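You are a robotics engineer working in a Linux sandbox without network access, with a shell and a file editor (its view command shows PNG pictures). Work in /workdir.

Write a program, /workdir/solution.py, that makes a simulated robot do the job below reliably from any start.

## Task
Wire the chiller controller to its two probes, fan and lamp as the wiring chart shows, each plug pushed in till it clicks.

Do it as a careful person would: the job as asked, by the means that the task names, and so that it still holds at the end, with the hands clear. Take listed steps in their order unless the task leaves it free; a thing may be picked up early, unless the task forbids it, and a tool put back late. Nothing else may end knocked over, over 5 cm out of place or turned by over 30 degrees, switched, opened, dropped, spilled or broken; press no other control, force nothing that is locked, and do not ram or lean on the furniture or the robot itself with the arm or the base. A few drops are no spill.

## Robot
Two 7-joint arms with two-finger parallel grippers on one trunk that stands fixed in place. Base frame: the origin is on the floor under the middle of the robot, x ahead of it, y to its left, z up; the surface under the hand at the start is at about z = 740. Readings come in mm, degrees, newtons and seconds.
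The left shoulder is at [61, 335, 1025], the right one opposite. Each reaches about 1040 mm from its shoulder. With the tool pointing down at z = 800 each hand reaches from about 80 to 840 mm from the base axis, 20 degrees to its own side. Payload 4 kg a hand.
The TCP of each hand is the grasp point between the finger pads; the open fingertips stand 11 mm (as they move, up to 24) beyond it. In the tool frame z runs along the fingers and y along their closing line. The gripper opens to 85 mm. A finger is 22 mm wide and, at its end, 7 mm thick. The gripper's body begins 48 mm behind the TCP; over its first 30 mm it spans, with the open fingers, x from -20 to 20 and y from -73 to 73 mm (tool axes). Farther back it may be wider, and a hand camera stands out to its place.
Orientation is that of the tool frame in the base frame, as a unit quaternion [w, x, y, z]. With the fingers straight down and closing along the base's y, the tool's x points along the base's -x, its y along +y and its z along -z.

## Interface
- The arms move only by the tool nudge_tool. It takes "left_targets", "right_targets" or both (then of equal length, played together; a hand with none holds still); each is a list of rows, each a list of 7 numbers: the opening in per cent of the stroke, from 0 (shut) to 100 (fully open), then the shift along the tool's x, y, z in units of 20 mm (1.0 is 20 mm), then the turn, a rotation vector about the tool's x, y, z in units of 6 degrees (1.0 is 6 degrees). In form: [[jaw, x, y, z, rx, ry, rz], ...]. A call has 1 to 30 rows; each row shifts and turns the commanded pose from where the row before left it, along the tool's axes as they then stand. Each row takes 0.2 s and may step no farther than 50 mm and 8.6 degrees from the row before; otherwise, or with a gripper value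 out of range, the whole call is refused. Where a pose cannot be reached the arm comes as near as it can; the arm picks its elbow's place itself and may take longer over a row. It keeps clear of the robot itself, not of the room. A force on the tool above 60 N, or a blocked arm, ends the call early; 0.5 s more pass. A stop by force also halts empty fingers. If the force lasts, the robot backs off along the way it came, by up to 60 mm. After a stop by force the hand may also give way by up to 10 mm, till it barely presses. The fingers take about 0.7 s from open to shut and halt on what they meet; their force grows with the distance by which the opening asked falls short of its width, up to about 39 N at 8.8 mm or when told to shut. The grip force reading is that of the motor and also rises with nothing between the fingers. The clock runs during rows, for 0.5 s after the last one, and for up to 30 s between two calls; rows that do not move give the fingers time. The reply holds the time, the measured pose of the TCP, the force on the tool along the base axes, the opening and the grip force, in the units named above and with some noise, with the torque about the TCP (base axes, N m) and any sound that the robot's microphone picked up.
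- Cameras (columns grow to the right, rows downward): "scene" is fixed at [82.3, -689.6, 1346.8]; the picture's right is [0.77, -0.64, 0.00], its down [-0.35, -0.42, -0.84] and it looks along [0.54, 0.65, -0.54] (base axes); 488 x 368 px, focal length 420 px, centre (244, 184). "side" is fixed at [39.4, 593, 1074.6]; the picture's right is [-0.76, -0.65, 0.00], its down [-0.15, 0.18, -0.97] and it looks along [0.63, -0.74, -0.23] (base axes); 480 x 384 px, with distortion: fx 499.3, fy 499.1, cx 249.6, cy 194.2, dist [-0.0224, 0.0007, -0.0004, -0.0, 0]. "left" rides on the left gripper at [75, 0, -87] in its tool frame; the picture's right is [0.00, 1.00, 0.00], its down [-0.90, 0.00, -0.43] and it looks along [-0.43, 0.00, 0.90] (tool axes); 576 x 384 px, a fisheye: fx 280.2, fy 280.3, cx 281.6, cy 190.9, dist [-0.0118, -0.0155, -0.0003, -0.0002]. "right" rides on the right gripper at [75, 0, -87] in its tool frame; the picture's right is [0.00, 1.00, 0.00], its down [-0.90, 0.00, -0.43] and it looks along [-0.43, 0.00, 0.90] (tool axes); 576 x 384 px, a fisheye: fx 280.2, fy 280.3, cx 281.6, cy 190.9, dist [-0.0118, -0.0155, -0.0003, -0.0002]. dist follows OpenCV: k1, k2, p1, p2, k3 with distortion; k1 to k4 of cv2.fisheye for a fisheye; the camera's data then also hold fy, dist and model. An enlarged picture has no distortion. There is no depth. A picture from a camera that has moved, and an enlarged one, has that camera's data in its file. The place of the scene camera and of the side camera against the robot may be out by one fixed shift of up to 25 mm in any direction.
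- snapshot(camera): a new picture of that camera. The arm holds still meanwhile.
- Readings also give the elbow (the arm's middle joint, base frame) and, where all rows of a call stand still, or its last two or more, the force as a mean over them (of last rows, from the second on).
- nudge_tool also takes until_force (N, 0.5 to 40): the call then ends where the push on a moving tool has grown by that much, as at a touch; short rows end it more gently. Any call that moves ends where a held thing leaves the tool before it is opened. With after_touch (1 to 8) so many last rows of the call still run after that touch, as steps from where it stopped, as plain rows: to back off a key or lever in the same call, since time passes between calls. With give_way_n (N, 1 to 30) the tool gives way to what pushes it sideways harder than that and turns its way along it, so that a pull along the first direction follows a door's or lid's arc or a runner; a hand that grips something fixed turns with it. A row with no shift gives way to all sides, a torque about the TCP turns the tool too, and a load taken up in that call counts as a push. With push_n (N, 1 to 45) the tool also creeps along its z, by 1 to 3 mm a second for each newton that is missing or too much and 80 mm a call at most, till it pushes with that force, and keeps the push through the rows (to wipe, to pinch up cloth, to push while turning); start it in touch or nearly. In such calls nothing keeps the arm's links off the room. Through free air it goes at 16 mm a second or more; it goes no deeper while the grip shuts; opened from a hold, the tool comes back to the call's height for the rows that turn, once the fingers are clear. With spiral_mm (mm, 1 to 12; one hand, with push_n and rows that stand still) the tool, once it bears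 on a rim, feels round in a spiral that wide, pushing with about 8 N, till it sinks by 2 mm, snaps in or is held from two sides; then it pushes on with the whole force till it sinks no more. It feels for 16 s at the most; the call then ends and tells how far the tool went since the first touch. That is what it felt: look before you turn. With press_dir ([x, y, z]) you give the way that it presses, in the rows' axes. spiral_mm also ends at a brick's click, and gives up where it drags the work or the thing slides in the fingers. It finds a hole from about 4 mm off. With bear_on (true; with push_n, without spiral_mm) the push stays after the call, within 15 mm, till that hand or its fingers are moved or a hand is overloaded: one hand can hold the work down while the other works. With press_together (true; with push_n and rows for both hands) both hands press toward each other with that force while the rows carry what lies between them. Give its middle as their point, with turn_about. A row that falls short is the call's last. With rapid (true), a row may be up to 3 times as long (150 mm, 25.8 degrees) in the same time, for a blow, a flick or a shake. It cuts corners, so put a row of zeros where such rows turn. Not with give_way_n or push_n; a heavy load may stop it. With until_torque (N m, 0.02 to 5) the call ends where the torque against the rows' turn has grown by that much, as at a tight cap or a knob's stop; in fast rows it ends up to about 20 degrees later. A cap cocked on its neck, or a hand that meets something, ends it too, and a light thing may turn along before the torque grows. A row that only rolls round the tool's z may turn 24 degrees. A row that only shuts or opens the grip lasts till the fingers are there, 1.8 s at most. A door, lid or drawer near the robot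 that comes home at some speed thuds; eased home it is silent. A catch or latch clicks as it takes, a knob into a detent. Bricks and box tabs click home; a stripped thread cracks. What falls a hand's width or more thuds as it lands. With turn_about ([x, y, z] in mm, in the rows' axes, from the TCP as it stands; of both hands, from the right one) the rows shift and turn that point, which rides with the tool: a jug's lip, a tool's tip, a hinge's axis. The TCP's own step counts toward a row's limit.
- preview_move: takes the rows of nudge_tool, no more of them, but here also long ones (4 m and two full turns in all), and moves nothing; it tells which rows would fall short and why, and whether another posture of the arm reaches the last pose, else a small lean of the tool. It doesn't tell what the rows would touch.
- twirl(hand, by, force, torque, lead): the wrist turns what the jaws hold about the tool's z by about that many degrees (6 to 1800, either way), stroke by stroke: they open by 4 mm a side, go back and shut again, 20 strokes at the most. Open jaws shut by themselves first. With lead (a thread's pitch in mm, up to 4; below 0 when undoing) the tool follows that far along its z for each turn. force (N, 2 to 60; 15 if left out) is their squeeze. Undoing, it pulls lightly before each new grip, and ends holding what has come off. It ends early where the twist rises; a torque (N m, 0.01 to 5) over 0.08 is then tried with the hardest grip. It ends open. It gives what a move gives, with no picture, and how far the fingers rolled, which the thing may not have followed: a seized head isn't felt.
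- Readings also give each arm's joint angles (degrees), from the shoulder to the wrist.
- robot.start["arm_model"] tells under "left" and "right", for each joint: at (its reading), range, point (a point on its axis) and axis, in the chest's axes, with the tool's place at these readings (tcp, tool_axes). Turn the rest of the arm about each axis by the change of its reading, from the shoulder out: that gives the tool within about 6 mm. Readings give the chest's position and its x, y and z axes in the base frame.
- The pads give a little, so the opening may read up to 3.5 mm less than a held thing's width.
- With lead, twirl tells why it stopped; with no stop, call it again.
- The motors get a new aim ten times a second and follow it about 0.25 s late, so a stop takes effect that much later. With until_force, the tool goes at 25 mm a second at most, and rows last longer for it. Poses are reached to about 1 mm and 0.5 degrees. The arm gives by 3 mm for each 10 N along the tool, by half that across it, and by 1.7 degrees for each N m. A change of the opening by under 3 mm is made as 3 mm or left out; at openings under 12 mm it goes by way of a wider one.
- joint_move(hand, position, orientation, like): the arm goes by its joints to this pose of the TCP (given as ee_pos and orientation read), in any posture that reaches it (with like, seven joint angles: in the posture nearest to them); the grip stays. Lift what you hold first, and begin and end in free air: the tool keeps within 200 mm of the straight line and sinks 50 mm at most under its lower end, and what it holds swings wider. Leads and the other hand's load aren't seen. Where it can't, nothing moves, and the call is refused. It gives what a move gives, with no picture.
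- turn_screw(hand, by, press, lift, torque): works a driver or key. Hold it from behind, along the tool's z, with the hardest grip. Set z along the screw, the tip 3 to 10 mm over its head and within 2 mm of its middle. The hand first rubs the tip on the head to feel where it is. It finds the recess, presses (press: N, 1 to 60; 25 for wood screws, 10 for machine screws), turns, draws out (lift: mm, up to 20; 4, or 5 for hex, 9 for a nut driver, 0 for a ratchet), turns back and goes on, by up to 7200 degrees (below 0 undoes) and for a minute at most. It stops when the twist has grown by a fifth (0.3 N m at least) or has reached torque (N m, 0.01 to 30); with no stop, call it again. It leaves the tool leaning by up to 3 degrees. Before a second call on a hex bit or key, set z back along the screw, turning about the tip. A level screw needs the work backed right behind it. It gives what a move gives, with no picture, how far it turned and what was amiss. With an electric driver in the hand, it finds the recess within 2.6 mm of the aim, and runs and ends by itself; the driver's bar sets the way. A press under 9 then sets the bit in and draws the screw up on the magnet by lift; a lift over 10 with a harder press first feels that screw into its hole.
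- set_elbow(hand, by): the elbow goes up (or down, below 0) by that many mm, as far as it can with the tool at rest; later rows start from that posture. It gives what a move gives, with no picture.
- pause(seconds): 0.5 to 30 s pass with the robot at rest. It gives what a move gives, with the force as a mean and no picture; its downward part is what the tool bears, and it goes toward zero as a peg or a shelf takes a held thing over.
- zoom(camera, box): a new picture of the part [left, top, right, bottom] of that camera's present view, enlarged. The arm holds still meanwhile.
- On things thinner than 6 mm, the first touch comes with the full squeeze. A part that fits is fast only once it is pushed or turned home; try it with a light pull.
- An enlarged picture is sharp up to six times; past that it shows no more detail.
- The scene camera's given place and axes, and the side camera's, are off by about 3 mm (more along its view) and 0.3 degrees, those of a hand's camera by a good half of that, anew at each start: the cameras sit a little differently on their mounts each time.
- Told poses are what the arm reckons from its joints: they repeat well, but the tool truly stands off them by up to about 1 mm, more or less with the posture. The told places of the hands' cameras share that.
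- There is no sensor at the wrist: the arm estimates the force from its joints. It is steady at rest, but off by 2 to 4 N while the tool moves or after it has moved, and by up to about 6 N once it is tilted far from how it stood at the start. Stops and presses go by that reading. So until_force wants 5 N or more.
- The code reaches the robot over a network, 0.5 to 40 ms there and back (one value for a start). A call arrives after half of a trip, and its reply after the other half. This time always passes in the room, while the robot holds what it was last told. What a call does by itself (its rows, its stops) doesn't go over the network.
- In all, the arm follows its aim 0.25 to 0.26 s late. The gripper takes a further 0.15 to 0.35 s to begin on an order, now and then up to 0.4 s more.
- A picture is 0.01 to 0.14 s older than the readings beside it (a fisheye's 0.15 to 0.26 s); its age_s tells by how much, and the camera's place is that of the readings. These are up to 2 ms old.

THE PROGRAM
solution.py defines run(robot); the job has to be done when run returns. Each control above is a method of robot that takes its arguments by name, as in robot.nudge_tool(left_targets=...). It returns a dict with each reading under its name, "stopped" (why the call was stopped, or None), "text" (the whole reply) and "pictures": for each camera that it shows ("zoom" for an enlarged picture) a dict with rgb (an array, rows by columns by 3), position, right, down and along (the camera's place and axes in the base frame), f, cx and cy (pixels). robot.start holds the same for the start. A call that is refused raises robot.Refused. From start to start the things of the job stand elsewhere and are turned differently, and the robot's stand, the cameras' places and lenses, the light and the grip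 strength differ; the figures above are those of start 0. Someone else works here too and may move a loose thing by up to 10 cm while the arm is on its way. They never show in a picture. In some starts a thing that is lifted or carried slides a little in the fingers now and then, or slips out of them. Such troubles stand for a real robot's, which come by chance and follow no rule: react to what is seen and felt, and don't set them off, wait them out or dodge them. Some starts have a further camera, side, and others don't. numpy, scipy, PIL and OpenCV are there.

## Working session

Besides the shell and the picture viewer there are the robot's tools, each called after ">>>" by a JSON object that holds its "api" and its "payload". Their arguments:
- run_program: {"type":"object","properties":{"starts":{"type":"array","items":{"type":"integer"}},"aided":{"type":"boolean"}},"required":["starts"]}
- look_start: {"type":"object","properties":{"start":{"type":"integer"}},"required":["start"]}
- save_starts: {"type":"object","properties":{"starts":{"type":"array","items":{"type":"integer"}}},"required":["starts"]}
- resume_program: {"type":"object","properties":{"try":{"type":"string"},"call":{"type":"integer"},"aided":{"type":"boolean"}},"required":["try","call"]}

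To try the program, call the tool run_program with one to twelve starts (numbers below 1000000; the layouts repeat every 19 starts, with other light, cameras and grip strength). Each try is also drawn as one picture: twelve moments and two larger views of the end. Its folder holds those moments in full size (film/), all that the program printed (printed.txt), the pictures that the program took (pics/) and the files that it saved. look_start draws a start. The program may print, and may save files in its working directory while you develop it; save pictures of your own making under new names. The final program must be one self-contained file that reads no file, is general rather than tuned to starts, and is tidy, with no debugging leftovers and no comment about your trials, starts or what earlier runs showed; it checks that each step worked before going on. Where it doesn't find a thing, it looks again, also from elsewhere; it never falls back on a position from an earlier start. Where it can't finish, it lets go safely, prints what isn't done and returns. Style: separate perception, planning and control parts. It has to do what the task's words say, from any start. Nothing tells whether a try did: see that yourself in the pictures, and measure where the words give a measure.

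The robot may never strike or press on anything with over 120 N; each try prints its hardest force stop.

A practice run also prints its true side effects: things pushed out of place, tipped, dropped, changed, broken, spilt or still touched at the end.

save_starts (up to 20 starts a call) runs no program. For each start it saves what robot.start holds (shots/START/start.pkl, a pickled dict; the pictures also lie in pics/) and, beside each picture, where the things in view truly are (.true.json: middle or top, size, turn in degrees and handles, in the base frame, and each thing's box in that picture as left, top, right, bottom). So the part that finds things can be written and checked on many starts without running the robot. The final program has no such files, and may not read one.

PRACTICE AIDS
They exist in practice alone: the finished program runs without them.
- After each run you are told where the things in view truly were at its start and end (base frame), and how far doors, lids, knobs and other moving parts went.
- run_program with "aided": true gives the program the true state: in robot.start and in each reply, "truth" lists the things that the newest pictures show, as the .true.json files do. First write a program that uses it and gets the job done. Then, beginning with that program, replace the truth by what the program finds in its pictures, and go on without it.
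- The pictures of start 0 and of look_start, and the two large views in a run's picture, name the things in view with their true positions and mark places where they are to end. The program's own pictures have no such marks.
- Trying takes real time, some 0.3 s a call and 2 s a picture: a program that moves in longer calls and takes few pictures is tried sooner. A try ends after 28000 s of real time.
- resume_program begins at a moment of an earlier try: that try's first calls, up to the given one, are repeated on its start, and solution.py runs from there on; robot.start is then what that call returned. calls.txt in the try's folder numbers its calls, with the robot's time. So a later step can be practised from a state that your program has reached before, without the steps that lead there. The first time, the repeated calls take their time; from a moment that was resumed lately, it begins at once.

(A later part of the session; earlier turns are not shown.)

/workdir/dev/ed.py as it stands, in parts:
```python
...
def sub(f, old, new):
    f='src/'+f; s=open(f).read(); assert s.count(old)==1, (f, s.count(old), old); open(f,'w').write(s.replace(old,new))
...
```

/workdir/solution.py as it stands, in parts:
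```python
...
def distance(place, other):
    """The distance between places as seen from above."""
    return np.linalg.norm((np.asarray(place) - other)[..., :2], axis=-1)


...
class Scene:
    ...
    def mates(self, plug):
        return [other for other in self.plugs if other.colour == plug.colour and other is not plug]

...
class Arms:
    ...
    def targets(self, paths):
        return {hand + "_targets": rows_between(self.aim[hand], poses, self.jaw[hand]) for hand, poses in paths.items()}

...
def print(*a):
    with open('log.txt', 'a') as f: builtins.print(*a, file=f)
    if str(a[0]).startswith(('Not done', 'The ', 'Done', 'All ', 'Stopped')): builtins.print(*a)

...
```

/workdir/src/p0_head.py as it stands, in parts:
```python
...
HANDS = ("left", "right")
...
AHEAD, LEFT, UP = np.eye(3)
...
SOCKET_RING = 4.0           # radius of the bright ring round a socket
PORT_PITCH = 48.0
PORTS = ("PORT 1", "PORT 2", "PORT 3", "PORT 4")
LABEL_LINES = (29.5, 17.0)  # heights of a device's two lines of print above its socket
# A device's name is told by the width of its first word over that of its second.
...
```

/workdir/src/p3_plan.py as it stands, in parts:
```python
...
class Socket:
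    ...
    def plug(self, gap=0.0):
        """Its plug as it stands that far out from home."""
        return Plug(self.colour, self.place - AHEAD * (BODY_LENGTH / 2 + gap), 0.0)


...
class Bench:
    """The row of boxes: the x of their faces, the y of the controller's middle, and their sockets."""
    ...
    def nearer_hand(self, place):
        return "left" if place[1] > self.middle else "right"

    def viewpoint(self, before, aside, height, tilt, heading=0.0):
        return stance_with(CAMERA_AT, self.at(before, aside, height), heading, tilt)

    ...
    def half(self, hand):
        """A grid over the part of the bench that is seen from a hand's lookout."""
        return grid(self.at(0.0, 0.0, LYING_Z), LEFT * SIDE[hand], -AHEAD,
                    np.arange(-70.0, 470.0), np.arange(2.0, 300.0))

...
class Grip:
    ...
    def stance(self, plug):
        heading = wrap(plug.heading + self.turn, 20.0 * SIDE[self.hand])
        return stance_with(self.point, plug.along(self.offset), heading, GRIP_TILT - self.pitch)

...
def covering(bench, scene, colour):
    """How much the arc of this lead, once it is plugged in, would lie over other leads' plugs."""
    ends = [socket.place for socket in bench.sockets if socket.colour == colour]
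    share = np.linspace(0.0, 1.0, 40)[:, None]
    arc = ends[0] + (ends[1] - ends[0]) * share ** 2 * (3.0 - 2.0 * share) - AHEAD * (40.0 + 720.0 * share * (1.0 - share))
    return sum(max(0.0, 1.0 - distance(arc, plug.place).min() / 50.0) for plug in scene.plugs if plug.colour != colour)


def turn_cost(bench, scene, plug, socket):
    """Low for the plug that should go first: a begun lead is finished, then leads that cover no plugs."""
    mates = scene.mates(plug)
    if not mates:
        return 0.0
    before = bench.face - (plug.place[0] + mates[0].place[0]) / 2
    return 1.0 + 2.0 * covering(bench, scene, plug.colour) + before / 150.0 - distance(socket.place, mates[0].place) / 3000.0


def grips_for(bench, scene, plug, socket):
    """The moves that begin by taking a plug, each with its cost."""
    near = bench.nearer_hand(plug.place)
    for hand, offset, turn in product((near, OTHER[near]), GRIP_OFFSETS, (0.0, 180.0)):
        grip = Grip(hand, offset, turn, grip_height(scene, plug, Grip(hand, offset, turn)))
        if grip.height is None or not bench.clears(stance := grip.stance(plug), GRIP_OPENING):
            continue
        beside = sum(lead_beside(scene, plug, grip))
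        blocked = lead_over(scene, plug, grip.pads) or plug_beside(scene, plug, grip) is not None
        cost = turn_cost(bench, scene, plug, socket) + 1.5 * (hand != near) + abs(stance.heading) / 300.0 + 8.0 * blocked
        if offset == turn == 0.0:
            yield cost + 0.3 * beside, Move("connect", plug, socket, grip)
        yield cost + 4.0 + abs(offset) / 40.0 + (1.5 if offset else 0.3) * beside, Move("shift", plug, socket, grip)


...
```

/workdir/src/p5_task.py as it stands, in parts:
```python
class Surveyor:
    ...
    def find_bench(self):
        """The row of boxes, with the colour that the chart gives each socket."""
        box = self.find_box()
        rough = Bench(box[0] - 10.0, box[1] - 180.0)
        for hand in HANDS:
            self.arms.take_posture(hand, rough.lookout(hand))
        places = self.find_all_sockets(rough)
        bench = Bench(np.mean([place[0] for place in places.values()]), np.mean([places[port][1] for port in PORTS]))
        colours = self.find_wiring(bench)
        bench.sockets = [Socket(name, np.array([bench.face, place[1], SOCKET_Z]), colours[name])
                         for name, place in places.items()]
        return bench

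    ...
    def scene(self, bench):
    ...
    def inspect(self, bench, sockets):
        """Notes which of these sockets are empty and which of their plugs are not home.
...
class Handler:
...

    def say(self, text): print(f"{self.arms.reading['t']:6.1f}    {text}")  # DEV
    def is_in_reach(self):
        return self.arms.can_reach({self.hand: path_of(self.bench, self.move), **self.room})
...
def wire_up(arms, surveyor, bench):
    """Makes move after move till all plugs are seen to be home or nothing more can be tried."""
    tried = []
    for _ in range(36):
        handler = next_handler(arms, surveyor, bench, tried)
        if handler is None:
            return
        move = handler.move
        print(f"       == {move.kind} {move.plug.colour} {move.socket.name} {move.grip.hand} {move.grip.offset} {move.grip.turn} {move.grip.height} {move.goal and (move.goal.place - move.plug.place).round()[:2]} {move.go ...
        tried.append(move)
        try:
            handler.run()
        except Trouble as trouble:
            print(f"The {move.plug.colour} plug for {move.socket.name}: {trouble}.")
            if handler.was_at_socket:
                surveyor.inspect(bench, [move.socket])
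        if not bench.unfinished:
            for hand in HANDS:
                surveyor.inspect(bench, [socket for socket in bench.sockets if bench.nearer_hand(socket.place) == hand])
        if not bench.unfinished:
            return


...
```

>>> {"api": "run_program", "payload": {"starts": [0,12,4,9]}}

```text
start 0: the program ran to its end; ended at 426 s after 352 calls; force stops 0; side effects: none; picture: runs/025_start0/film.png
truly, at the start (base frame, mm): green lead middle [472.0, -188.0, 743.0]; green plug middle [431.0, 66.0, 747.0], turned -89.0 degrees; green plug middle [514.0, -441.0, 747.0], turned -89.0 degrees; blue lead middle [520.0, 6.0, 743.0]; blue plug middle [528.0, 263.0, 747.0], turned -111.0 degrees; blue plug middle [510.0, -251.0, 747.0], turned -87.0 degrees; red lead middle [566.0, -161.0, 743.0]; red plug middle [540.0, 93.0, 747.0], turned -86.0 degrees; red plug middle [626.0, -411.0, 747.0], turned -99.0 degrees; yellow lead middle [608.0, -82.0, 743.0]; yellow plug middle [611.0, 175.0, 747.0], turned -89.0 degrees; yellow plug middle [580.0, -336.0, 747.0], turned -96.0 degrees
truly, at the end (base frame, mm): green lead middle [535.0, 108.0, 755.0]; green plug middle [659.0, 240.0, 776.0], turned 21.0 degrees; green plug middle [659.0, -26.0, 776.0], turned -70.0 degrees; blue lead middle [534.0, 8.0, 757.0]; blue plug middle [659.0, 130.0, 776.0], turned 47.0 degrees; blue plug middle [659.0, -122.0, 776.0], turned -9.0 degrees; red lead middle [549.0, -127.0, 754.0]; red plug middle [659.0, 22.0, 776.0], turned 8.0 degrees; red plug middle [659.0, -230.0, 776.0], turned -59.0 degrees; yellow lead middle [543.0, -182.0, 756.0]; yellow plug middle [659.0, -74.0, 776.0], turned -40.0 degrees; yellow plug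 middle [659.0, -340.0, 776.0], turned -115.0 degrees; valve ball middle [618.0, -570.0, 766.0], turned 90.0 degrees; valve ball middle [668.0, -570.0, 766.0], turned 90.0 degrees; valve body middle [543.0, -609.0, 768.0], turned -90.0 degrees
The yellow plug for SHELF LAMP: the plug slipped out.
The red plug for CASE FAN: the pin did not find the hole.
The red plug for CASE FAN: the plug slipped out.
The blue plug for COIL PROBE: the plug slipped out.
Done: all eight plugs are home.

start 12: the program ran to its end; ended at 419 s after 335 calls; force stops 0; side effects: none; picture: runs/025_start12/film.png
truly, at the start (base frame, mm): green lead middle [295.0, -32.0, 743.0]; green plug middle [311.0, 225.0, 747.0], turned -100.0 degrees; green plug middle [278.0, -288.0, 747.0], turned -101.0 degrees; blue lead middle [349.0, 97.0, 743.0]; blue plug middle [351.0, 354.0, 747.0], turned -107.0 degrees; blue plug middle [345.0, -160.0, 747.0], turned -85.0 degrees; red lead middle [422.0, -49.0, 743.0]; red plug middle [403.0, 207.0, 747.0], turned -87.0 degrees; red plug middle [440.0, -305.0, 747.0], turned -79.0 degrees; yellow lead middle [449.0, 36.0, 743.0]; yellow plug middle [409.0, 290.0, 747.0], turned -79.0 degrees; yellow plug middle [490.0, -218.0, 747.0], turned -85.0 degrees
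truly, at the end (base frame, mm): green lead middle [385.0, 210.0, 757.0]; green plug middle [509.0, 340.0, 776.0], turned 69.0 degrees; green plug middle [509.0, 74.0, 776.0], turned -71.0 degrees; blue lead middle [384.0, 106.0, 756.0]; blue plug middle [509.0, 230.0, 776.0], turned 66.0 degrees; blue plug middle [509.0, -22.0, 776.0], turned -103.0 degrees; red lead middle [385.0, -5.0, 754.0]; red plug middle [509.0, 122.0, 776.0], turned 65.0 degrees; red plug middle [509.0, -130.0, 776.0], turned -141.0 degrees; yellow lead middle [387.0, -100.0, 755.0]; yellow plug middle [509.0, 26.0, 776.0], turned 122.0 degrees; yellow plug middle [509.0, -240.0, 776.0], turned 107.0 degrees; valve ball middle [468.0, -470.0, 766.0], turned 90.0 degrees; valve ball middle [518.0, -470.0, 766.0], turned 90.0 degrees; valve body middle [393.0, -509.0, 768.0], turned -90.0 degrees
The red plug for PORT 1: the plug slipped out.
The yellow plug for PORT 3: the pin did not find the hole.
The yellow plug for PORT 3: the plug slipped out.
The blue plug for PORT 4: the plug slipped out.
Done: all eight plugs are home.

start 4: the program ran to its end; ended at 440 s after 354 calls; force stops 0; side effects: none; picture: runs/025_start4/film.png
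truly, at the start (base frame, mm): green lead middle [350.0, -106.0, 743.0]; green plug middle [360.0, 150.0, 747.0], turned -98.0 degrees; green plug middle [341.0, -363.0, 747.0], turned -99.0 degrees; blue lead middle [393.0, -65.0, 743.0]; blue plug middle [392.0, 192.0, 747.0], turned -108.0 degrees; blue plug middle [392.0, -322.0, 747.0], turned -80.0 degrees; red lead middle [476.0, -250.0, 744.0]; red plug middle [423.0, -37.0, 747.0], turned -116.0 degrees; red plug middle [534.0, -484.0, 747.0], turned -58.0 degrees; yellow lead middle [489.0, -44.0, 744.0]; yellow plug middle [530.0, 208.0, 747.0], turned -100.0 degrees; yellow plug middle [434.0, -293.0, 747.0], turned -98.0 degrees; valve ball middle [518.0, -620.0, 766.0], turned 90.0 degrees; valve ball middle [568.0, -620.0, 766.0], turned 90.0 degrees; valve body middle [443.0, -659.0, 768.0], turned -90.0 degrees; wiring chart middle [812.0, -8.0, 873.0], turned -74.0 degrees
truly, at the end (base frame, mm): green lead middle [435.0, 61.0, 757.0]; green plug middle [559.0, 190.0, 776.0], turned -29.0 degrees; green plug middle [559.0, -76.0, 776.0], turned -19.0 degrees; blue lead middle [439.0, -30.0, 754.0]; blue plug middle [559.0, 80.0, 776.0], turned 32.0 degrees; blue plug middle [559.0, -172.0, 776.0], turned 59.0 degrees; red lead middle [477.0, -149.0, 756.0]; red plug middle [559.0, -28.0, 776.0], turned -71.0 degrees; red plug middle [559.0, -280.0, 776.0], turned 90.0 degrees; yellow lead middle [459.0, -223.0, 765.0]; yellow plug middle [559.0, -124.0, 776.0], turned 37.0 degrees; yellow plug middle [559.0, -390.0, 776.0], turned -27.0 degrees; valve ball middle [518.0, -620.0, 766.0], turned 90.0 degrees; valve ball middle [568.0, -620.0, 766.0], turned 90.0 degrees; valve body middle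 [443.0, -659.0, 768.0], turned -90.0 degrees; wiring chart middle [812.0, -8.0, 873.0], turned -74.0 degrees
The blue plug for PORT 4: the plug slipped out.
The blue plug for PORT 4: the pin did not find the hole.
The green plug for AIR PROBE: the plug slipped out.
The red plug for PORT 1: the plug slipped out.
Done: all eight plugs are home.

start 9: the program ran to its end; ended at 414 s after 337 calls; force stops 0; side effects: none; picture: runs/025_start9/film.png
truly, at the start (base frame, mm): green lead middle [447.0, -24.0, 743.0]; green plug middle [435.0, 233.0, 747.0], turned -125.0 degrees; green plug middle [441.0, -281.0, 747.0], turned -109.0 degrees; blue lead middle [470.0, 83.0, 743.0]; blue plug middle [468.0, 340.0, 747.0], turned -108.0 degrees; blue plug middle [470.0, -174.0, 747.0], turned -85.0 degrees; red lead middle [586.0, -103.0, 744.0]; red plug middle [544.0, 147.0, 747.0], turned -26.0 degrees; red plug middle [606.0, -358.0, 747.0], turned -83.0 degrees; yellow lead middle [570.0, -47.0, 743.0]; yellow plug middle [578.0, 192.0, 747.0], turned -96.0 degrees; yellow plug middle [517.0, -292.0, 747.0], turned -101.0 degrees; valve ball middle [618.0, -470.0, 766.0], turned 90.0 degrees; valve ball middle [668.0, -470.0, 766.0], turned 90.0 degrees; valve body middle [543.0, -509.0, 768.0], turned -90.0 degrees
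truly, at the end (base frame, mm): green lead middle [535.0, 208.0, 757.0]; green plug middle [659.0, 340.0, 776.0], turned 158.0 degrees; green plug middle [659.0, 74.0, 776.0], turned -128.0 degrees; blue lead middle [534.0, 104.0, 756.0]; blue plug middle [659.0, 230.0, 776.0], turned 160.0 degrees; blue plug middle [659.0, -22.0, 776.0], turned 117.0 degrees; red lead middle [534.0, -8.0, 754.0]; red plug middle [659.0, 122.0, 776.0], turned 20.0 degrees; red plug middle [659.0, -130.0, 776.0], turned -139.0 degrees; yellow lead middle [536.0, -110.0, 755.0]; yellow plug middle [659.0, 26.0, 776.0], turned -79.0 degrees; yellow plug middle [659.0, -240.0, 776.0], turned -103.0 degrees; valve ball middle [618.0, -470.0, 766.0], turned 90.0 degrees; valve ball middle [668.0, -470.0, 766.0], turned 90.0 degrees; valve body middle [543.0, -509.0, 768.0], turned -90.0 degrees
The red plug for CASE FAN: the plug slipped out.
The blue plug for COIL PROBE: the pin did not find the hole.
The yellow plug for SHELF LAMP: the plug slipped out.
The blue plug for COIL PROBE: the plug slipped out.
Done: all eight plugs are home.
```

```bash
cd /workdir; cat > tmp/e.py <<'E'
exec(open('dev/ed.py').read())
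sub('p0_head.py','''PORT_PITCH = 48.0
''','''PORT_PITCH = 48.0
BLUE_BOX_ASIDE = 180.0      # about how far left of the controller's middle it stands; only aims the first look
''')
sub('p5_task.py','Bench(box[0] - 10.0, box[1] - 180.0)','Bench(box[0] - 10.0, box[1] - BLUE_BOX_ASIDE)')
sub('p3_plan.py','np.arange(-70.0, 470.0)','np.arange(-70.0, 540.0)')
sub('p5_task.py','''    def say(self, text): print(f"{self.arms.reading['t']:6.1f}    {text}")  # DEV
    def is_in_reach''','''    def say(self, text): print(f"{self.arms.reading['t']:6.1f}    {text}")  # DEV
    def is_in_reach''')
sub('p5_task.py','''    except Trouble as trouble:
        print(f"Stopped: {trouble}.")''','''    except (Trouble, robot.Refused) as trouble:
        print(f"Stopped: {trouble}.")''')
sub('p3_plan.py','''    arc = ends[0] + (ends[1] - ends[0]) * share ** 2 * (3.0 - 2.0 * share) - AHEAD * (40.0 + 720.0 * share * (1.0 - share))
    return sum(max(0.0, 1.0 - distance(arc, plug.place).min() / 50.0) for plug in scene.plugs if plug.colour != colour)
''','''    bow = 40.0 + 720.0 * share * (1.0 - share)
    arc = ends[0] + (ends[1] - ends[0]) * share ** 2 * (3.0 - 2.0 * share) - AHEAD * bow
    others = (plug for plug in scene.plugs if plug.colour != colour)
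    return sum(max(0.0, 1.0 - distance(arc, plug.place).min() / 50.0) for plug in others)
''')
sub('p3_plan.py','''    return 1.0 + 2.0 * covering(bench, scene, plug.colour) + before / 150.0 - distance(socket.place, mates[0].place) / 3000.0
''','''    span = distance(socket.place, mates[0].place)
    return 1.0 + 2.0 * covering(bench, scene, plug.colour) + before / 150.0 - span / 3000.0
''')
sub('p3_plan.py','''        cost = turn_cost(bench, scene, plug, socket) + 1.5 * (hand != near) + abs(stance.heading) / 300.0 + 8.0 * blocked
''','''        cost = in_turn + 1.5 * (hand != near) + abs(stance.heading) / 300.0 + 8.0 * blocked
''')
sub('p3_plan.py','''    near = bench.nearer_hand(plug.place)
    for hand''','''    near, in_turn = bench.nearer_hand(plug.place), turn_cost(bench, scene, plug, socket)
    for hand''')
sub('p5_task.py','''            for hand in HANDS:
                surveyor.inspect(bench, [socket for socket in bench.sockets if bench.nearer_hand(socket.place) == hand])
''','''            for hand in HANDS:
                surveyor.inspect(bench, bench.sockets_near(hand))
''')
sub('p3_plan.py','''    def viewpoint(self''','''    def sockets_near(self, hand):
        return [socket for socket in self.sockets if self.nearer_hand(socket.place) == hand]

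    def viewpoint(self''')
E
python3 tmp/e.py; dev/build.sh final; awk 'length>120{print FILENAME": "FNR": "length}' solution.py; cat > tmp/lint.py <<'E'
import ast,re,collections
src=open('solution.py').read(); t=ast.parse(src)
names=collections.Counter(re.findall(r'[A-Za-z_]\w*',src))
for n in ast.walk(t):
    if isinstance(n,(ast.FunctionDef,ast.ClassDef)) and names[n.name]<2: print('unused def',n.name)
    if isinstance(n,ast.FunctionDef):
        st={x.id for x in ast.walk(n) if isinstance(x,ast.Name) and isinstance(x.ctx,ast.Store)}|{a.arg for a in n.args.args}
        ld={x.id for x in ast.walk(n) if isinstance(x,ast.Name) and isinstance(x.ctx,ast.Load)}
        if u:=st-ld-{'_','self'}: print('unused local',n.name,u)
        if n.end_lineno-n.lineno>30: print('long',n.name,n.end_lineno-n.lineno)
for n in t.body:
    if isinstance(n,ast.Assign):
        for x in ast.walk(n.targets[0]):
            if isinstance(x,ast.Name) and names[x.id]<2: print('unused const',x.id)
    if isinstance(n,(ast.Import,ast.ImportFrom)):
        for a in n.names:
            if names[a.asname or a.name]<2: print('unused import',a.name)
L=src.split('\n')
for i,l in enumerate(L):
    if re.match(r'(def|class|@)',l) and not (L[i-1]=='' and (L[i-2]=='' or L[i-2].startswith('#')) or L[i-1].startswith('@')): print('spacing',i+1)
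    if re.match(r'    (def|@)',l) and not (L[i-1]=='' or L[i-1].strip().startswith('@')): print('spacing',i+1,l)
print('DEV' in src, src.count('print('))
E
python3 tmp/lint.py
```

```text
1469 solution.py
spacing 319     def misfits(names):
spacing 926     def holding(before, y, height, heading=0.0):
False 5
```

```bash
cd /workdir && cp solution.py dev/final_026.py && rm -rf dev/src_026 && cp -r src dev/src_026
```

```text
(no output)
```

>>> {"api": "run_program", "payload": {"starts": [100,101,102,103,104,105,106,107,108,109,110,111]}}

```text
start 100: the program ran to its end; ended at 282 s after 255 calls; force stops 0; side effects: none; picture: runs/026_start100/film.png
truly, at the start (base frame, mm): green lead middle [358.0, -107.0, 743.0]; green plug middle [339.0, 150.0, 747.0], turned -88.0 degrees; green plug middle [364.0, -363.0, 747.0], turned -86.0 degrees; blue lead middle [377.0, -10.0, 743.0]; blue plug middle [363.0, 247.0, 747.0], turned 86.0 degrees; blue plug middle [389.0, -267.0, 747.0], turned 91.0 degrees; red lead middle [466.0, -173.0, 743.0]; red plug middle [411.0, 78.0, 747.0], turned -84.0 degrees; red plug middle [519.0, -424.0, 747.0], turned -98.0 degrees; yellow lead middle [478.0, -50.0, 744.0]; yellow plug middle [473.0, 207.0, 747.0], turned -148.0 degrees; yellow plug middle [471.0, -307.0, 747.0], turned -94.0 degrees; wiring chart middle [751.0, -50.0, 873.0], turned -89.0 degrees; valve ball middle [518.0, -570.0, 766.0], turned 90.0 degrees; valve ball middle [568.0, -570.0, 766.0], turned 90.0 degrees
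truly, at the end (base frame, mm): green lead middle [435.0, 109.0, 758.0]; green plug middle [559.0, 240.0, 776.0], turned -79.0 degrees; green plug middle [559.0, -26.0, 776.0], turned -28.0 degrees; blue lead middle [436.0, -1.0, 760.0]; blue plug middle [559.0, 130.0, 776.0], turned -73.0 degrees; blue plug middle [559.0, -122.0, 776.0], turned -161.0 degrees; red lead middle [455.0, -141.0, 754.0]; red plug middle [559.0, 22.0, 776.0], turned 23.0 degrees; red plug middle [559.0, -230.0, 776.0], turned 147.0 degrees; yellow lead middle [475.0, -162.0, 756.0]; yellow plug middle [559.0, -74.0, 776.0], turned -90.0 degrees; yellow plug middle [559.0, -340.0, 776.0], turned 123.0 degrees; valve ball middle [518.0, -570.0, 766.0], turned 90.0 degrees; valve ball middle [568.0, -570.0, 766.0], turned 90.0 degrees; valve body middle [443.0, -609.0, 768.0], turned -90.0 degrees; wiring chart middle [751.0, -50.0, 873.0], turned -89.0 degrees
Done: all eight plugs are home.

start 101: the program ran to its end; ended at 291 s after 266 calls; force stops 0; side effects: none; picture: runs/026_start101/film.png
truly, at the start (base frame, mm): green lead middle [340.0, 31.0, 743.0]; green plug middle [355.0, 287.0, 747.0], turned -100.0 degrees; green plug middle [326.0, -226.0, 747.0], turned -100.0 degrees; blue lead middle [388.0, -21.0, 743.0]; blue plug middle [388.0, 236.0, 747.0], turned -107.0 degrees; blue plug middle [386.0, -278.0, 747.0], turned -85.0 degrees; red lead middle [516.0, 44.0, 743.0]; red plug middle [520.0, 301.0, 747.0], turned -96.0 degrees; red plug middle [509.0, -213.0, 747.0], turned -86.0 degrees; yellow lead middle [469.0, 78.0, 743.0]; yellow plug middle [488.0, 334.0, 747.0], turned -97.0 degrees; yellow plug middle [450.0, -178.0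, 747.0], turned -91.0 degrees; wiring chart middle [831.0, 118.0, 873.0], turned -98.0 degrees
truly, at the end (base frame, mm): green lead middle [435.0, 210.0, 757.0]; green plug middle [559.0, 340.0, 776.0], turned 56.0 degrees; green plug middle [559.0, 74.0, 776.0], turned 55.0 degrees; blue lead middle [434.0, 104.0, 756.0]; blue plug middle [559.0, 230.0, 776.0], turned 46.0 degrees; blue plug middle [559.0, -22.0, 776.0], turned -49.0 degrees; red lead middle [435.0, -8.0, 754.0]; red plug middle [559.0, 122.0, 776.0], turned -85.0 degrees; red plug middle [559.0, -130.0, 776.0], turned -127.0 degrees; yellow lead middle [436.0, -109.0, 755.0]; yellow plug middle [559.0, 26.0, 776.0], turned -96.0 degrees; yellow plug middle [559.0, -240.0, 776.0], turned -103.0 degrees; valve ball middle [518.0, -470.0, 766.0], turned 90.0 degrees; valve ball middle [568.0, -470.0, 766.0], turned 90.0 degrees; valve body middle [443.0, -509.0, 768.0], turned -90.0 degrees
Done: all eight plugs are home.

start 102: the program ran to its end; ended at 302 s after 279 calls; force stops 0; side effects: none; picture: runs/026_start102/film.png
truly, at the start (base frame, mm): green lead middle [246.0, 101.0, 743.0]; green plug middle [235.0, 358.0, 747.0], turned -94.0 degrees; green plug middle [257.0, -156.0, 747.0], turned -94.0 degrees; blue lead middle [311.0, 148.0, 743.0]; blue plug middle [309.0, 405.0, 747.0], turned -108.0 degrees; blue plug middle [312.0, -109.0, 747.0], turned -73.0 degrees; red lead middle [355.0, 46.0, 743.0]; red plug middle [338.0, 302.0, 747.0], turned -74.0 degrees; red plug middle [372.0, -211.0, 747.0], turned -78.0 degrees; yellow lead middle [368.0, 14.0, 744.0]; yellow plug middle [383.0, 251.0, 747.0], turned -113.0 degrees; yellow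 plug middle [315.0, -229.0, 747.0], turned -126.0 degrees; wiring chart middle [734.0, 137.0, 873.0], turned -84.0 degrees
truly, at the end (base frame, mm): green lead middle [335.0, 259.0, 757.0]; green plug middle [459.0, 390.0, 776.0], turned -88.0 degrees; green plug middle [459.0, 124.0, 776.0], turned 155.0 degrees; blue lead middle [334.0, 157.0, 756.0]; blue plug middle [459.0, 280.0, 776.0], turned 37.0 degrees; blue plug middle [459.0, 28.0, 776.0], turned 91.0 degrees; red lead middle [340.0, 37.0, 755.0]; red plug middle [459.0, 172.0, 776.0], turned 43.0 degrees; red plug middle [459.0, -80.0, 776.0], turned 121.0 degrees; yellow lead middle [342.0, -35.0, 757.0]; yellow plug middle [459.0, 76.0, 776.0], turned -60.0 degrees; yellow plug middle [459.0, -190.0, 776.0], turned 106.0 degrees; valve ball middle [418.0, -420.0, 766.0], turned 90.0 degrees; valve ball middle [468.0, -420.0, 766.0], turned 90.0 degrees; valve body middle [343.0, -459.0, 768.0], turned -90.0 degrees
Done: all eight plugs are home.

start 103: the program ran to its end; ended at 323 s after 287 calls; force stops 0; side effects: none; picture: runs/026_start103/film.png
truly, at the start (base frame, mm): green lead middle [424.0, -45.0, 743.0]; green plug middle [421.0, 212.0, 747.0], turned -96.0 degrees; green plug middle [428.0, -302.0, 747.0], turned -96.0 degrees; blue lead middle [626.0, -16.0, 743.0]; blue plug middle [637.0, 241.0, 747.0], turned -109.0 degrees; blue plug middle [613.0, -273.0, 747.0], turned -87.0 degrees; red lead middle [526.0, 94.0, 743.0]; red plug middle [513.0, 351.0, 747.0], turned -92.0 degrees; red plug middle [537.0, -162.0, 747.0], turned -82.0 degrees; yellow lead middle [566.0, -2.0, 743.0]; yellow plug middle [571.0, 255.0, 747.0], turned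 -94.0 degrees; yellow plug middle [561.0, -259.0, 747.0], turned -88.0 degrees
truly, at the end (base frame, mm): green lead middle [540.0, 192.0, 755.0]; green plug middle [659.0, 340.0, 776.0], turned 48.0 degrees; green plug middle [659.0, 74.0, 776.0], turned -149.0 degrees; blue lead middle [557.0, 75.0, 755.0]; blue plug middle [659.0, 230.0, 776.0], turned -72.0 degrees; blue plug middle [659.0, -22.0, 776.0], turned -22.0 degrees; red lead middle [546.0, -15.0, 757.0]; red plug middle [659.0, 122.0, 776.0], turned -47.0 degrees; red plug middle [659.0, -130.0, 776.0], turned -130.0 degrees; yellow lead middle [568.0, -60.0, 758.0]; yellow plug middle [659.0, 26.0, 776.0], turned 90.0 degrees; yellow plug middle [659.0, -240.0, 776.0], turned -90.0 degrees; valve ball middle [618.0, -470.0, 766.0], turned 90.0 degrees; valve ball middle [668.0, -470.0, 766.0], turned 90.0 degrees; valve body middle [543.0, -509.0, 768.0], turned -90.0 degrees; wiring chart middle [901.0, -46.0, 873.0], turned -96.0 degrees
Done: all eight plugs are home.

start 104: the program ran to its end; ended at 279 s after 256 calls; force stops 0; side effects: none; picture: runs/026_start104/film.png
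truly, at the start (base frame, mm): green lead middle [447.0, -24.0, 743.0]; green plug middle [435.0, 233.0, 747.0], turned -125.0 degrees; green plug middle [442.0, -281.0, 747.0], turned -109.0 degrees; blue lead middle [470.0, 83.0, 743.0]; blue plug middle [468.0, 340.0, 747.0], turned -108.0 degrees; blue plug middle [471.0, -174.0, 747.0], turned -85.0 degrees; red lead middle [586.0, -103.0, 744.0]; red plug middle [544.0, 148.0, 747.0], turned -26.0 degrees; red plug middle [606.0, -357.0, 747.0], turned -83.0 degrees; yellow lead middle [570.0, -47.0, 743.0]; yellow plug middle [577.0, 192.0, 747.0], turned -96.0 degrees; yellow plug middle [517.0, -292.0, 747.0], turned -101.0 degrees
truly, at the end (base frame, mm): green lead middle [535.0, 210.0, 757.0]; green plug middle [659.0, 340.0, 776.0], turned 63.0 degrees; green plug middle [659.0, 74.0, 776.0], turned 60.0 degrees; blue lead middle [534.0, 105.0, 756.0]; blue plug middle [659.0, 230.0, 776.0], turned 37.0 degrees; blue plug middle [659.0, -22.0, 776.0], turned -131.0 degrees; red lead middle [535.0, -8.0, 754.0]; red plug middle [659.0, 122.0, 776.0], turned 62.0 degrees; red plug middle [659.0, -130.0, 776.0], turned -119.0 degrees; yellow lead middle [536.0, -110.0, 756.0]; yellow plug middle [659.0, 26.0, 776.0], turned -131.0 degrees; yellow plug middle [659.0, -240.0, 776.0], turned -120.0 degrees; valve ball middle [618.0, -470.0, 766.0], turned 90.0 degrees; valve ball middle [668.0, -470.0, 766.0], turned 90.0 degrees; valve body middle [543.0, -509.0, 768.0], turned -90.0 degrees
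Done: all eight plugs are home.

start 105: the program ran to its end; ended at 294 s after 267 calls; force stops 0; side effects: none; picture: runs/026_start105/film.png
truly, at the start (base frame, mm): green lead middle [454.0, 5.0, 743.0]; green plug middle [442.0, 262.0, 747.0], turned -95.0 degrees; green plug middle [467.0, -252.0, 747.0], turned -96.0 degrees; blue lead middle [473.0, 166.0, 743.0]; blue plug middle [476.0, 423.0, 747.0], turned -111.0 degrees; blue plug middle [476.0, -91.0, 747.0], turned -82.0 degrees; red lead middle [531.0, 141.0, 743.0]; red plug middle [526.0, 398.0, 747.0], turned -94.0 degrees; red plug middle [534.0, -116.0, 747.0], turned -84.0 degrees; yellow lead middle [608.0, 86.0, 743.0]; yellow plug middle [595.0, 343.0, 747.0], turned -90.0 degrees; yellow plug middle [620.0, -170.0, 747.0], turned -84.0 degrees
truly, at the end (base frame, mm): green lead middle [535.0, 259.0, 755.0]; green plug middle [659.0, 390.0, 776.0], turned -49.0 degrees; green plug middle [659.0, 124.0, 776.0], turned 89.0 degrees; blue lead middle [534.0, 159.0, 757.0]; blue plug middle [659.0, 280.0, 776.0], turned 66.0 degrees; blue plug middle [659.0, 28.0, 776.0], turned 68.0 degrees; red lead middle [535.0, 45.0, 754.0]; red plug middle [659.0, 172.0, 776.0], turned 71.0 degrees; red plug middle [659.0, -80.0, 776.0], turned -132.0 degrees; yellow lead middle [536.0, -56.0, 755.0]; yellow plug middle [659.0, 76.0, 776.0], turned -139.0 degrees; yellow plug middle [659.0, -190.0, 776.0], turned 120.0 degrees; valve ball middle [618.0, -420.0, 766.0], turned 90.0 degrees; valve ball middle [668.0, -420.0, 766.0], turned 90.0 degrees; valve body middle [543.0, -459.0, 768.0], turned -90.0 degrees
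The yellow plug for PORT 3: the plug is not seen between the fingers.
Done: all eight plugs are home.

start 106: the program ran to its end; ended at 314 s after 277 calls; force stops 0; side effects: none; picture: runs/026_start106/film.png
truly, at the start (base frame, mm): green lead middle [345.0, -153.0, 743.0]; green plug middle [296.0, 99.0, 747.0], turned -81.0 degrees; green plug middle [386.0, -406.0, 747.0], turned -90.0 degrees; blue lead middle [324.0, -16.0, 744.0]; blue plug middle [301.0, 235.0, 747.0], turned -100.0 degrees; blue plug middle [322.0, -267.0, 747.0], turned -149.0 degrees; red lead middle [448.0, -115.0, 743.0]; red plug middle [463.0, 141.0, 747.0], turned -99.0 degrees; red plug middle [430.0, -372.0, 747.0], turned -88.0 degrees; yellow lead middle [424.0, 31.0, 743.0]; yellow plug middle [386.0, 285.0, 747.0], turned -83.0 degrees; yellow plug middle [463.0, -223.0, 747.0], turned -81.0 degrees; wiring chart middle [785.0, 105.0, 873.0], turned -78.0 degrees
truly, at the end (base frame, mm): green lead middle [385.0, 158.0, 755.0]; green plug middle [509.0, 290.0, 776.0], turned 59.0 degrees; green plug middle [509.0, 24.0, 776.0], turned 65.0 degrees; blue lead middle [384.0, 54.0, 757.0]; blue plug middle [509.0, 180.0, 776.0], turned 72.0 degrees; blue plug middle [509.0, -72.0, 776.0], turned 100.0 degrees; red lead middle [386.0, -59.0, 754.0]; red plug middle [509.0, 72.0, 776.0], turned -60.0 degrees; red plug middle [509.0, -180.0, 776.0], turned -131.0 degrees; yellow lead middle [391.0, -139.0, 754.0]; yellow plug middle [509.0, -24.0, 776.0], turned 68.0 degrees; yellow plug middle [509.0, -290.0, 776.0], turned 111.0 degrees; valve ball middle [468.0, -520.0, 766.0], turned 90.0 degrees; valve ball middle [518.0, -520.0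, 766.0], turned 90.0 degrees; valve body middle [393.0, -559.0, 768.0], turned -90.0 degrees
Done: all eight plugs are home.

start 107: the program ran to its end; ended at 303 s after 257 calls; force stops 0; side effects: none; picture: runs/026_start107/film.png
truly, at the start (base frame, mm): green lead middle [295.0, -32.0, 743.0]; green plug middle [311.0, 225.0, 747.0], turned -100.0 degrees; green plug middle [278.0, -288.0, 747.0], turned -101.0 degrees; blue lead middle [349.0, 97.0, 743.0]; blue plug middle [351.0, 354.0, 747.0], turned -107.0 degrees; blue plug middle [345.0, -160.0, 747.0], turned -85.0 degrees; red lead middle [422.0, -49.0, 743.0]; red plug middle [403.0, 207.0, 747.0], turned -87.0 degrees; red plug middle [440.0, -305.0, 747.0], turned -79.0 degrees; yellow lead middle [449.0, 36.0, 743.0]; yellow plug middle [409.0, 290.0, 747.0], turned -79.0 degrees; yellow plug middle [490.0, -218.0, 747.0], turned -85.0 degrees; wiring chart middle [775.0, 121.0, 873.0], turned -92.0 degrees
truly, at the end (base frame, mm): green lead middle [385.0, 210.0, 757.0]; green plug middle [509.0, 340.0, 776.0], turned -59.0 degrees; green plug middle [509.0, 74.0, 776.0], turned -30.0 degrees; blue lead middle [384.0, 106.0, 756.0]; blue plug middle [509.0, 230.0, 776.0], turned 6.0 degrees; blue plug middle [509.0, -22.0, 776.0], turned 135.0 degrees; red lead middle [385.0, -3.0, 754.0]; red plug middle [509.0, 122.0, 776.0], turned 31.0 degrees; red plug middle [509.0, -130.0, 776.0], turned -138.0 degrees; yellow lead middle [387.0, -99.0, 756.0]; yellow plug middle [509.0, 26.0, 776.0], turned -64.0 degrees; yellow plug middle [509.0, -240.0, 776.0], turned 136.0 degrees; valve ball middle [468.0, -470.0, 766.0], turned 90.0 degrees; valve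 ball middle [518.0, -470.0, 766.0], turned 90.0 degrees; valve body middle [393.0, -509.0, 768.0], turned -90.0 degrees
Done: all eight plugs are home.

start 108: the program ran to its end; ended at 341 s after 305 calls; force stops 0; side effects: none; picture: runs/026_start108/film.png
truly, at the start (base frame, mm): green lead middle [323.0, -136.0, 744.0]; green plug middle [349.0, 120.0, 747.0], turned -100.0 degrees; green plug middle [317.0, -392.0, 747.0], turned -107.0 degrees; blue lead middle [322.0, -44.0, 743.0]; blue plug middle [310.0, 212.0, 747.0], turned -123.0 degrees; blue plug middle [338.0, -300.0, 747.0], turned -80.0 degrees; red lead middle [485.0, -80.0, 744.0]; red plug middle [482.0, 176.0, 747.0], turned -62.0 degrees; red plug middle [489.0, -337.0, 747.0], turned -99.0 degrees; yellow lead middle [447.0, -102.0, 743.0]; yellow plug middle [449.0, 155.0, 747.0], turned -94.0 degrees; yellow plug middle [445.0, -359.0, 747.0], turned -87.0 degrees
truly, at the end (base frame, mm): green lead middle [397.0, 80.0, 754.0]; green plug middle [509.0, 240.0, 776.0], turned -70.0 degrees; green plug middle [509.0, -26.0, 776.0], turned 140.0 degrees; blue lead middle [404.0, -36.0, 759.0]; blue plug middle [509.0, 130.0, 776.0], turned -23.0 degrees; blue plug middle [509.0, -122.0, 776.0], turned 121.0 degrees; red lead middle [397.0, -109.0, 754.0]; red plug middle [509.0, 22.0, 776.0], turned 58.0 degrees; red plug middle [509.0, -230.0, 776.0], turned -55.0 degrees; yellow lead middle [420.0, -158.0, 760.0]; yellow plug middle [509.0, -74.0, 776.0], turned -111.0 degrees; yellow plug middle [509.0, -340.0, 776.0], turned -90.0 degrees; valve ball middle [468.0, -570.0, 766.0], turned 90.0 degrees; valve ball middle [518.0, -570.0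, 766.0], turned 90.0 degrees; valve body middle [393.0, -609.0, 768.0], turned -90.0 degrees
Done: all eight plugs are home.

start 109: the program ran to its end; ended at 308 s after 275 calls; force stops 0; side effects: none; picture: runs/026_start109/film.png
truly, at the start (base frame, mm): green lead middle [353.0, -57.0, 743.0]; green plug middle [354.0, 199.0, 747.0], turned -97.0 degrees; green plug middle [353.0, -314.0, 747.0], turned -97.0 degrees; blue lead middle [399.0, 63.0, 743.0]; blue plug middle [392.0, 320.0, 747.0], turned -105.0 degrees; blue plug middle [404.0, -193.0, 747.0], turned -83.0 degrees; red lead middle [530.0, -79.0, 743.0]; red plug middle [532.0, 178.0, 747.0], turned -95.0 degrees; red plug middle [526.0, -336.0, 747.0], turned -85.0 degrees; yellow lead middle [465.0, -44.0, 743.0]; yellow plug middle [470.0, 213.0, 747.0], turned -95.0 degrees; yellow plug middle [458.0, -301.0, 747.0], turned -88.0 degrees
truly, at the end (base frame, mm): green lead middle [436.0, 158.0, 755.0]; green plug middle [559.0, 290.0, 776.0], turned -41.0 degrees; green plug middle [559.0, 24.0, 776.0], turned 162.0 degrees; blue lead middle [434.0, 58.0, 756.0]; blue plug middle [559.0, 180.0, 776.0], turned 81.0 degrees; blue plug middle [559.0, -72.0, 776.0], turned -2.0 degrees; red lead middle [439.0, -67.0, 755.0]; red plug middle [559.0, 72.0, 776.0], turned 79.0 degrees; red plug middle [559.0, -180.0, 776.0], turned 34.0 degrees; yellow lead middle [436.0, -158.0, 755.0]; yellow plug middle [559.0, -24.0, 776.0], turned 72.0 degrees; yellow plug middle [559.0, -290.0, 776.0], turned 130.0 degrees; valve ball middle [518.0, -520.0, 766.0], turned 90.0 degrees; valve ball middle [568.0, -520.0, 766.0], turned 90.0 degrees; valve body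 middle [443.0, -559.0, 768.0], turned -90.0 degrees; wiring chart middle [803.0, 137.0, 873.0], turned -83.0 degrees
Done: all eight plugs are home.

start 110: the program ran to its end; ended at 282 s after 257 calls; force stops 0; side effects: none; picture: runs/026_start110/film.png
truly, at the start (base frame, mm): green lead middle [411.0, -107.0, 743.0]; green plug middle [418.0, 149.0, 747.0], turned -96.0 degrees; green plug middle [418.0, -364.0, 747.0], turned -133.0 degrees; blue lead middle [407.0, 64.0, 743.0]; blue plug middle [376.0, 319.0, 747.0], turned 105.0 degrees; blue plug middle [435.0, -192.0, 747.0], turned 83.0 degrees; red lead middle [494.0, 30.0, 743.0]; red plug middle [493.0, 287.0, 747.0], turned -95.0 degrees; red plug middle [493.0, -227.0, 747.0], turned -85.0 degrees; yellow lead middle [560.0, 10.0, 743.0]; yellow plug middle [539.0, 266.0, 747.0], turned -89.0 degrees; yellow plug middle [580.0, -246.0, 747.0], turned -82.0 degrees
truly, at the end (base frame, mm): green lead middle [485.0, 159.0, 756.0]; green plug middle [609.0, 290.0, 776.0], turned -97.0 degrees; green plug middle [609.0, 24.0, 776.0], turned 120.0 degrees; blue lead middle [484.0, 58.0, 756.0]; blue plug middle [609.0, 180.0, 776.0], turned 75.0 degrees; blue plug middle [609.0, -72.0, 776.0], turned -63.0 degrees; red lead middle [485.0, -54.0, 753.0]; red plug middle [609.0, 72.0, 776.0], turned 79.0 degrees; red plug middle [609.0, -180.0, 776.0], turned -151.0 degrees; yellow lead middle [485.0, -160.0, 757.0]; yellow plug middle [609.0, -24.0, 776.0], turned 48.0 degrees; yellow plug middle [609.0, -290.0, 776.0], turned -147.0 degrees; valve ball middle [568.0, -520.0, 766.0], turned 90.0 degrees; valve ball middle [618.0, -520.0, 766.0], turned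 90.0 degrees; valve body middle [493.0, -559.0, 768.0], turned -90.0 degrees
Done: all eight plugs are home.

start 111: the program ran to its end; ended at 322 s after 275 calls; force stops 0; side effects: none; picture: runs/026_start111/film.png
truly, at the start (base frame, mm): green lead middle [348.0, 96.0, 743.0]; green plug middle [338.0, 353.0, 747.0], turned -94.0 degrees; green plug middle [358.0, -161.0, 747.0], turned -95.0 degrees; blue lead middle [387.0, 107.0, 743.0]; blue plug middle [374.0, 363.0, 747.0], turned -104.0 degrees; blue plug middle [399.0, -150.0, 747.0], turned -82.0 degrees; red lead middle [468.0, -66.0, 743.0]; red plug middle [444.0, 190.0, 747.0], turned -90.0 degrees; red plug middle [492.0, -322.0, 747.0], turned -81.0 degrees; yellow lead middle [498.0, 66.0, 744.0]; yellow plug middle [531.0, 320.0, 747.0], turned 63.0 degrees; yellow plug middle [449.0, -187.0, 747.0], turned -105.0 degrees; valve ball middle [518.0, -470.0, 766.0], turned 90.0 degrees; valve ball middle [568.0, -470.0, 766.0], turned 90.0 degrees; wiring chart middle [807.0, -1.0, 873.0], turned -89.0 degrees; valve body middle [443.0, -509.0, 768.0], turned -90.0 degrees
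truly, at the end (base frame, mm): green lead middle [435.0, 207.0, 757.0]; green plug middle [559.0, 340.0, 776.0], turned 42.0 degrees; green plug middle [559.0, 74.0, 776.0], turned -97.0 degrees; blue lead middle [434.0, 108.0, 757.0]; blue plug middle [559.0, 230.0, 776.0], turned 55.0 degrees; blue plug middle [559.0, -22.0, 776.0], turned -55.0 degrees; red lead middle [454.0, -40.0, 754.0]; red plug middle [559.0, 122.0, 776.0], turned -20.0 degrees; red plug middle [559.0, -130.0, 776.0], turned -103.0 degrees; yellow lead middle [473.0, -63.0, 757.0]; yellow plug middle [559.0, 26.0, 776.0], turned 38.0 degrees; yellow plug middle [559.0, -240.0, 776.0], turned -100.0 degrees; valve ball middle [518.0, -470.0, 766.0], turned 90.0 degrees; valve ball middle [568.0, -470.0, 766.0], turned 90.0 degrees; valve body middle [443.0, -509.0, 768.0], turned -90.0 degrees
Done: all eight plugs are home.
```

```bash
cd /workdir; python3 - <<'E'
import cv2,glob
f=sorted(glob.glob('runs/026_start108/film/*.png'))[-1]
im=cv2.imread('runs/026_start108/film.png'); print(im.shape)
h=im.shape[0]; cv2.imwrite('tmp/v.png',im[int(h*0.55):])
print([(n,n%19) for n in (31025,40013,52611,77731,123466,250023,333340,404042,515151,626262,737373,848484)])
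E
```

```text
(1000, 1280, 3)
[(31025, 17), (40013, 18), (52611, 0), (77731, 2), (123466, 4), (250023, 2), (333340, 4), (404042, 7), (515151, 4), (626262, 3), (737373, 2), (848484, 1)]
```

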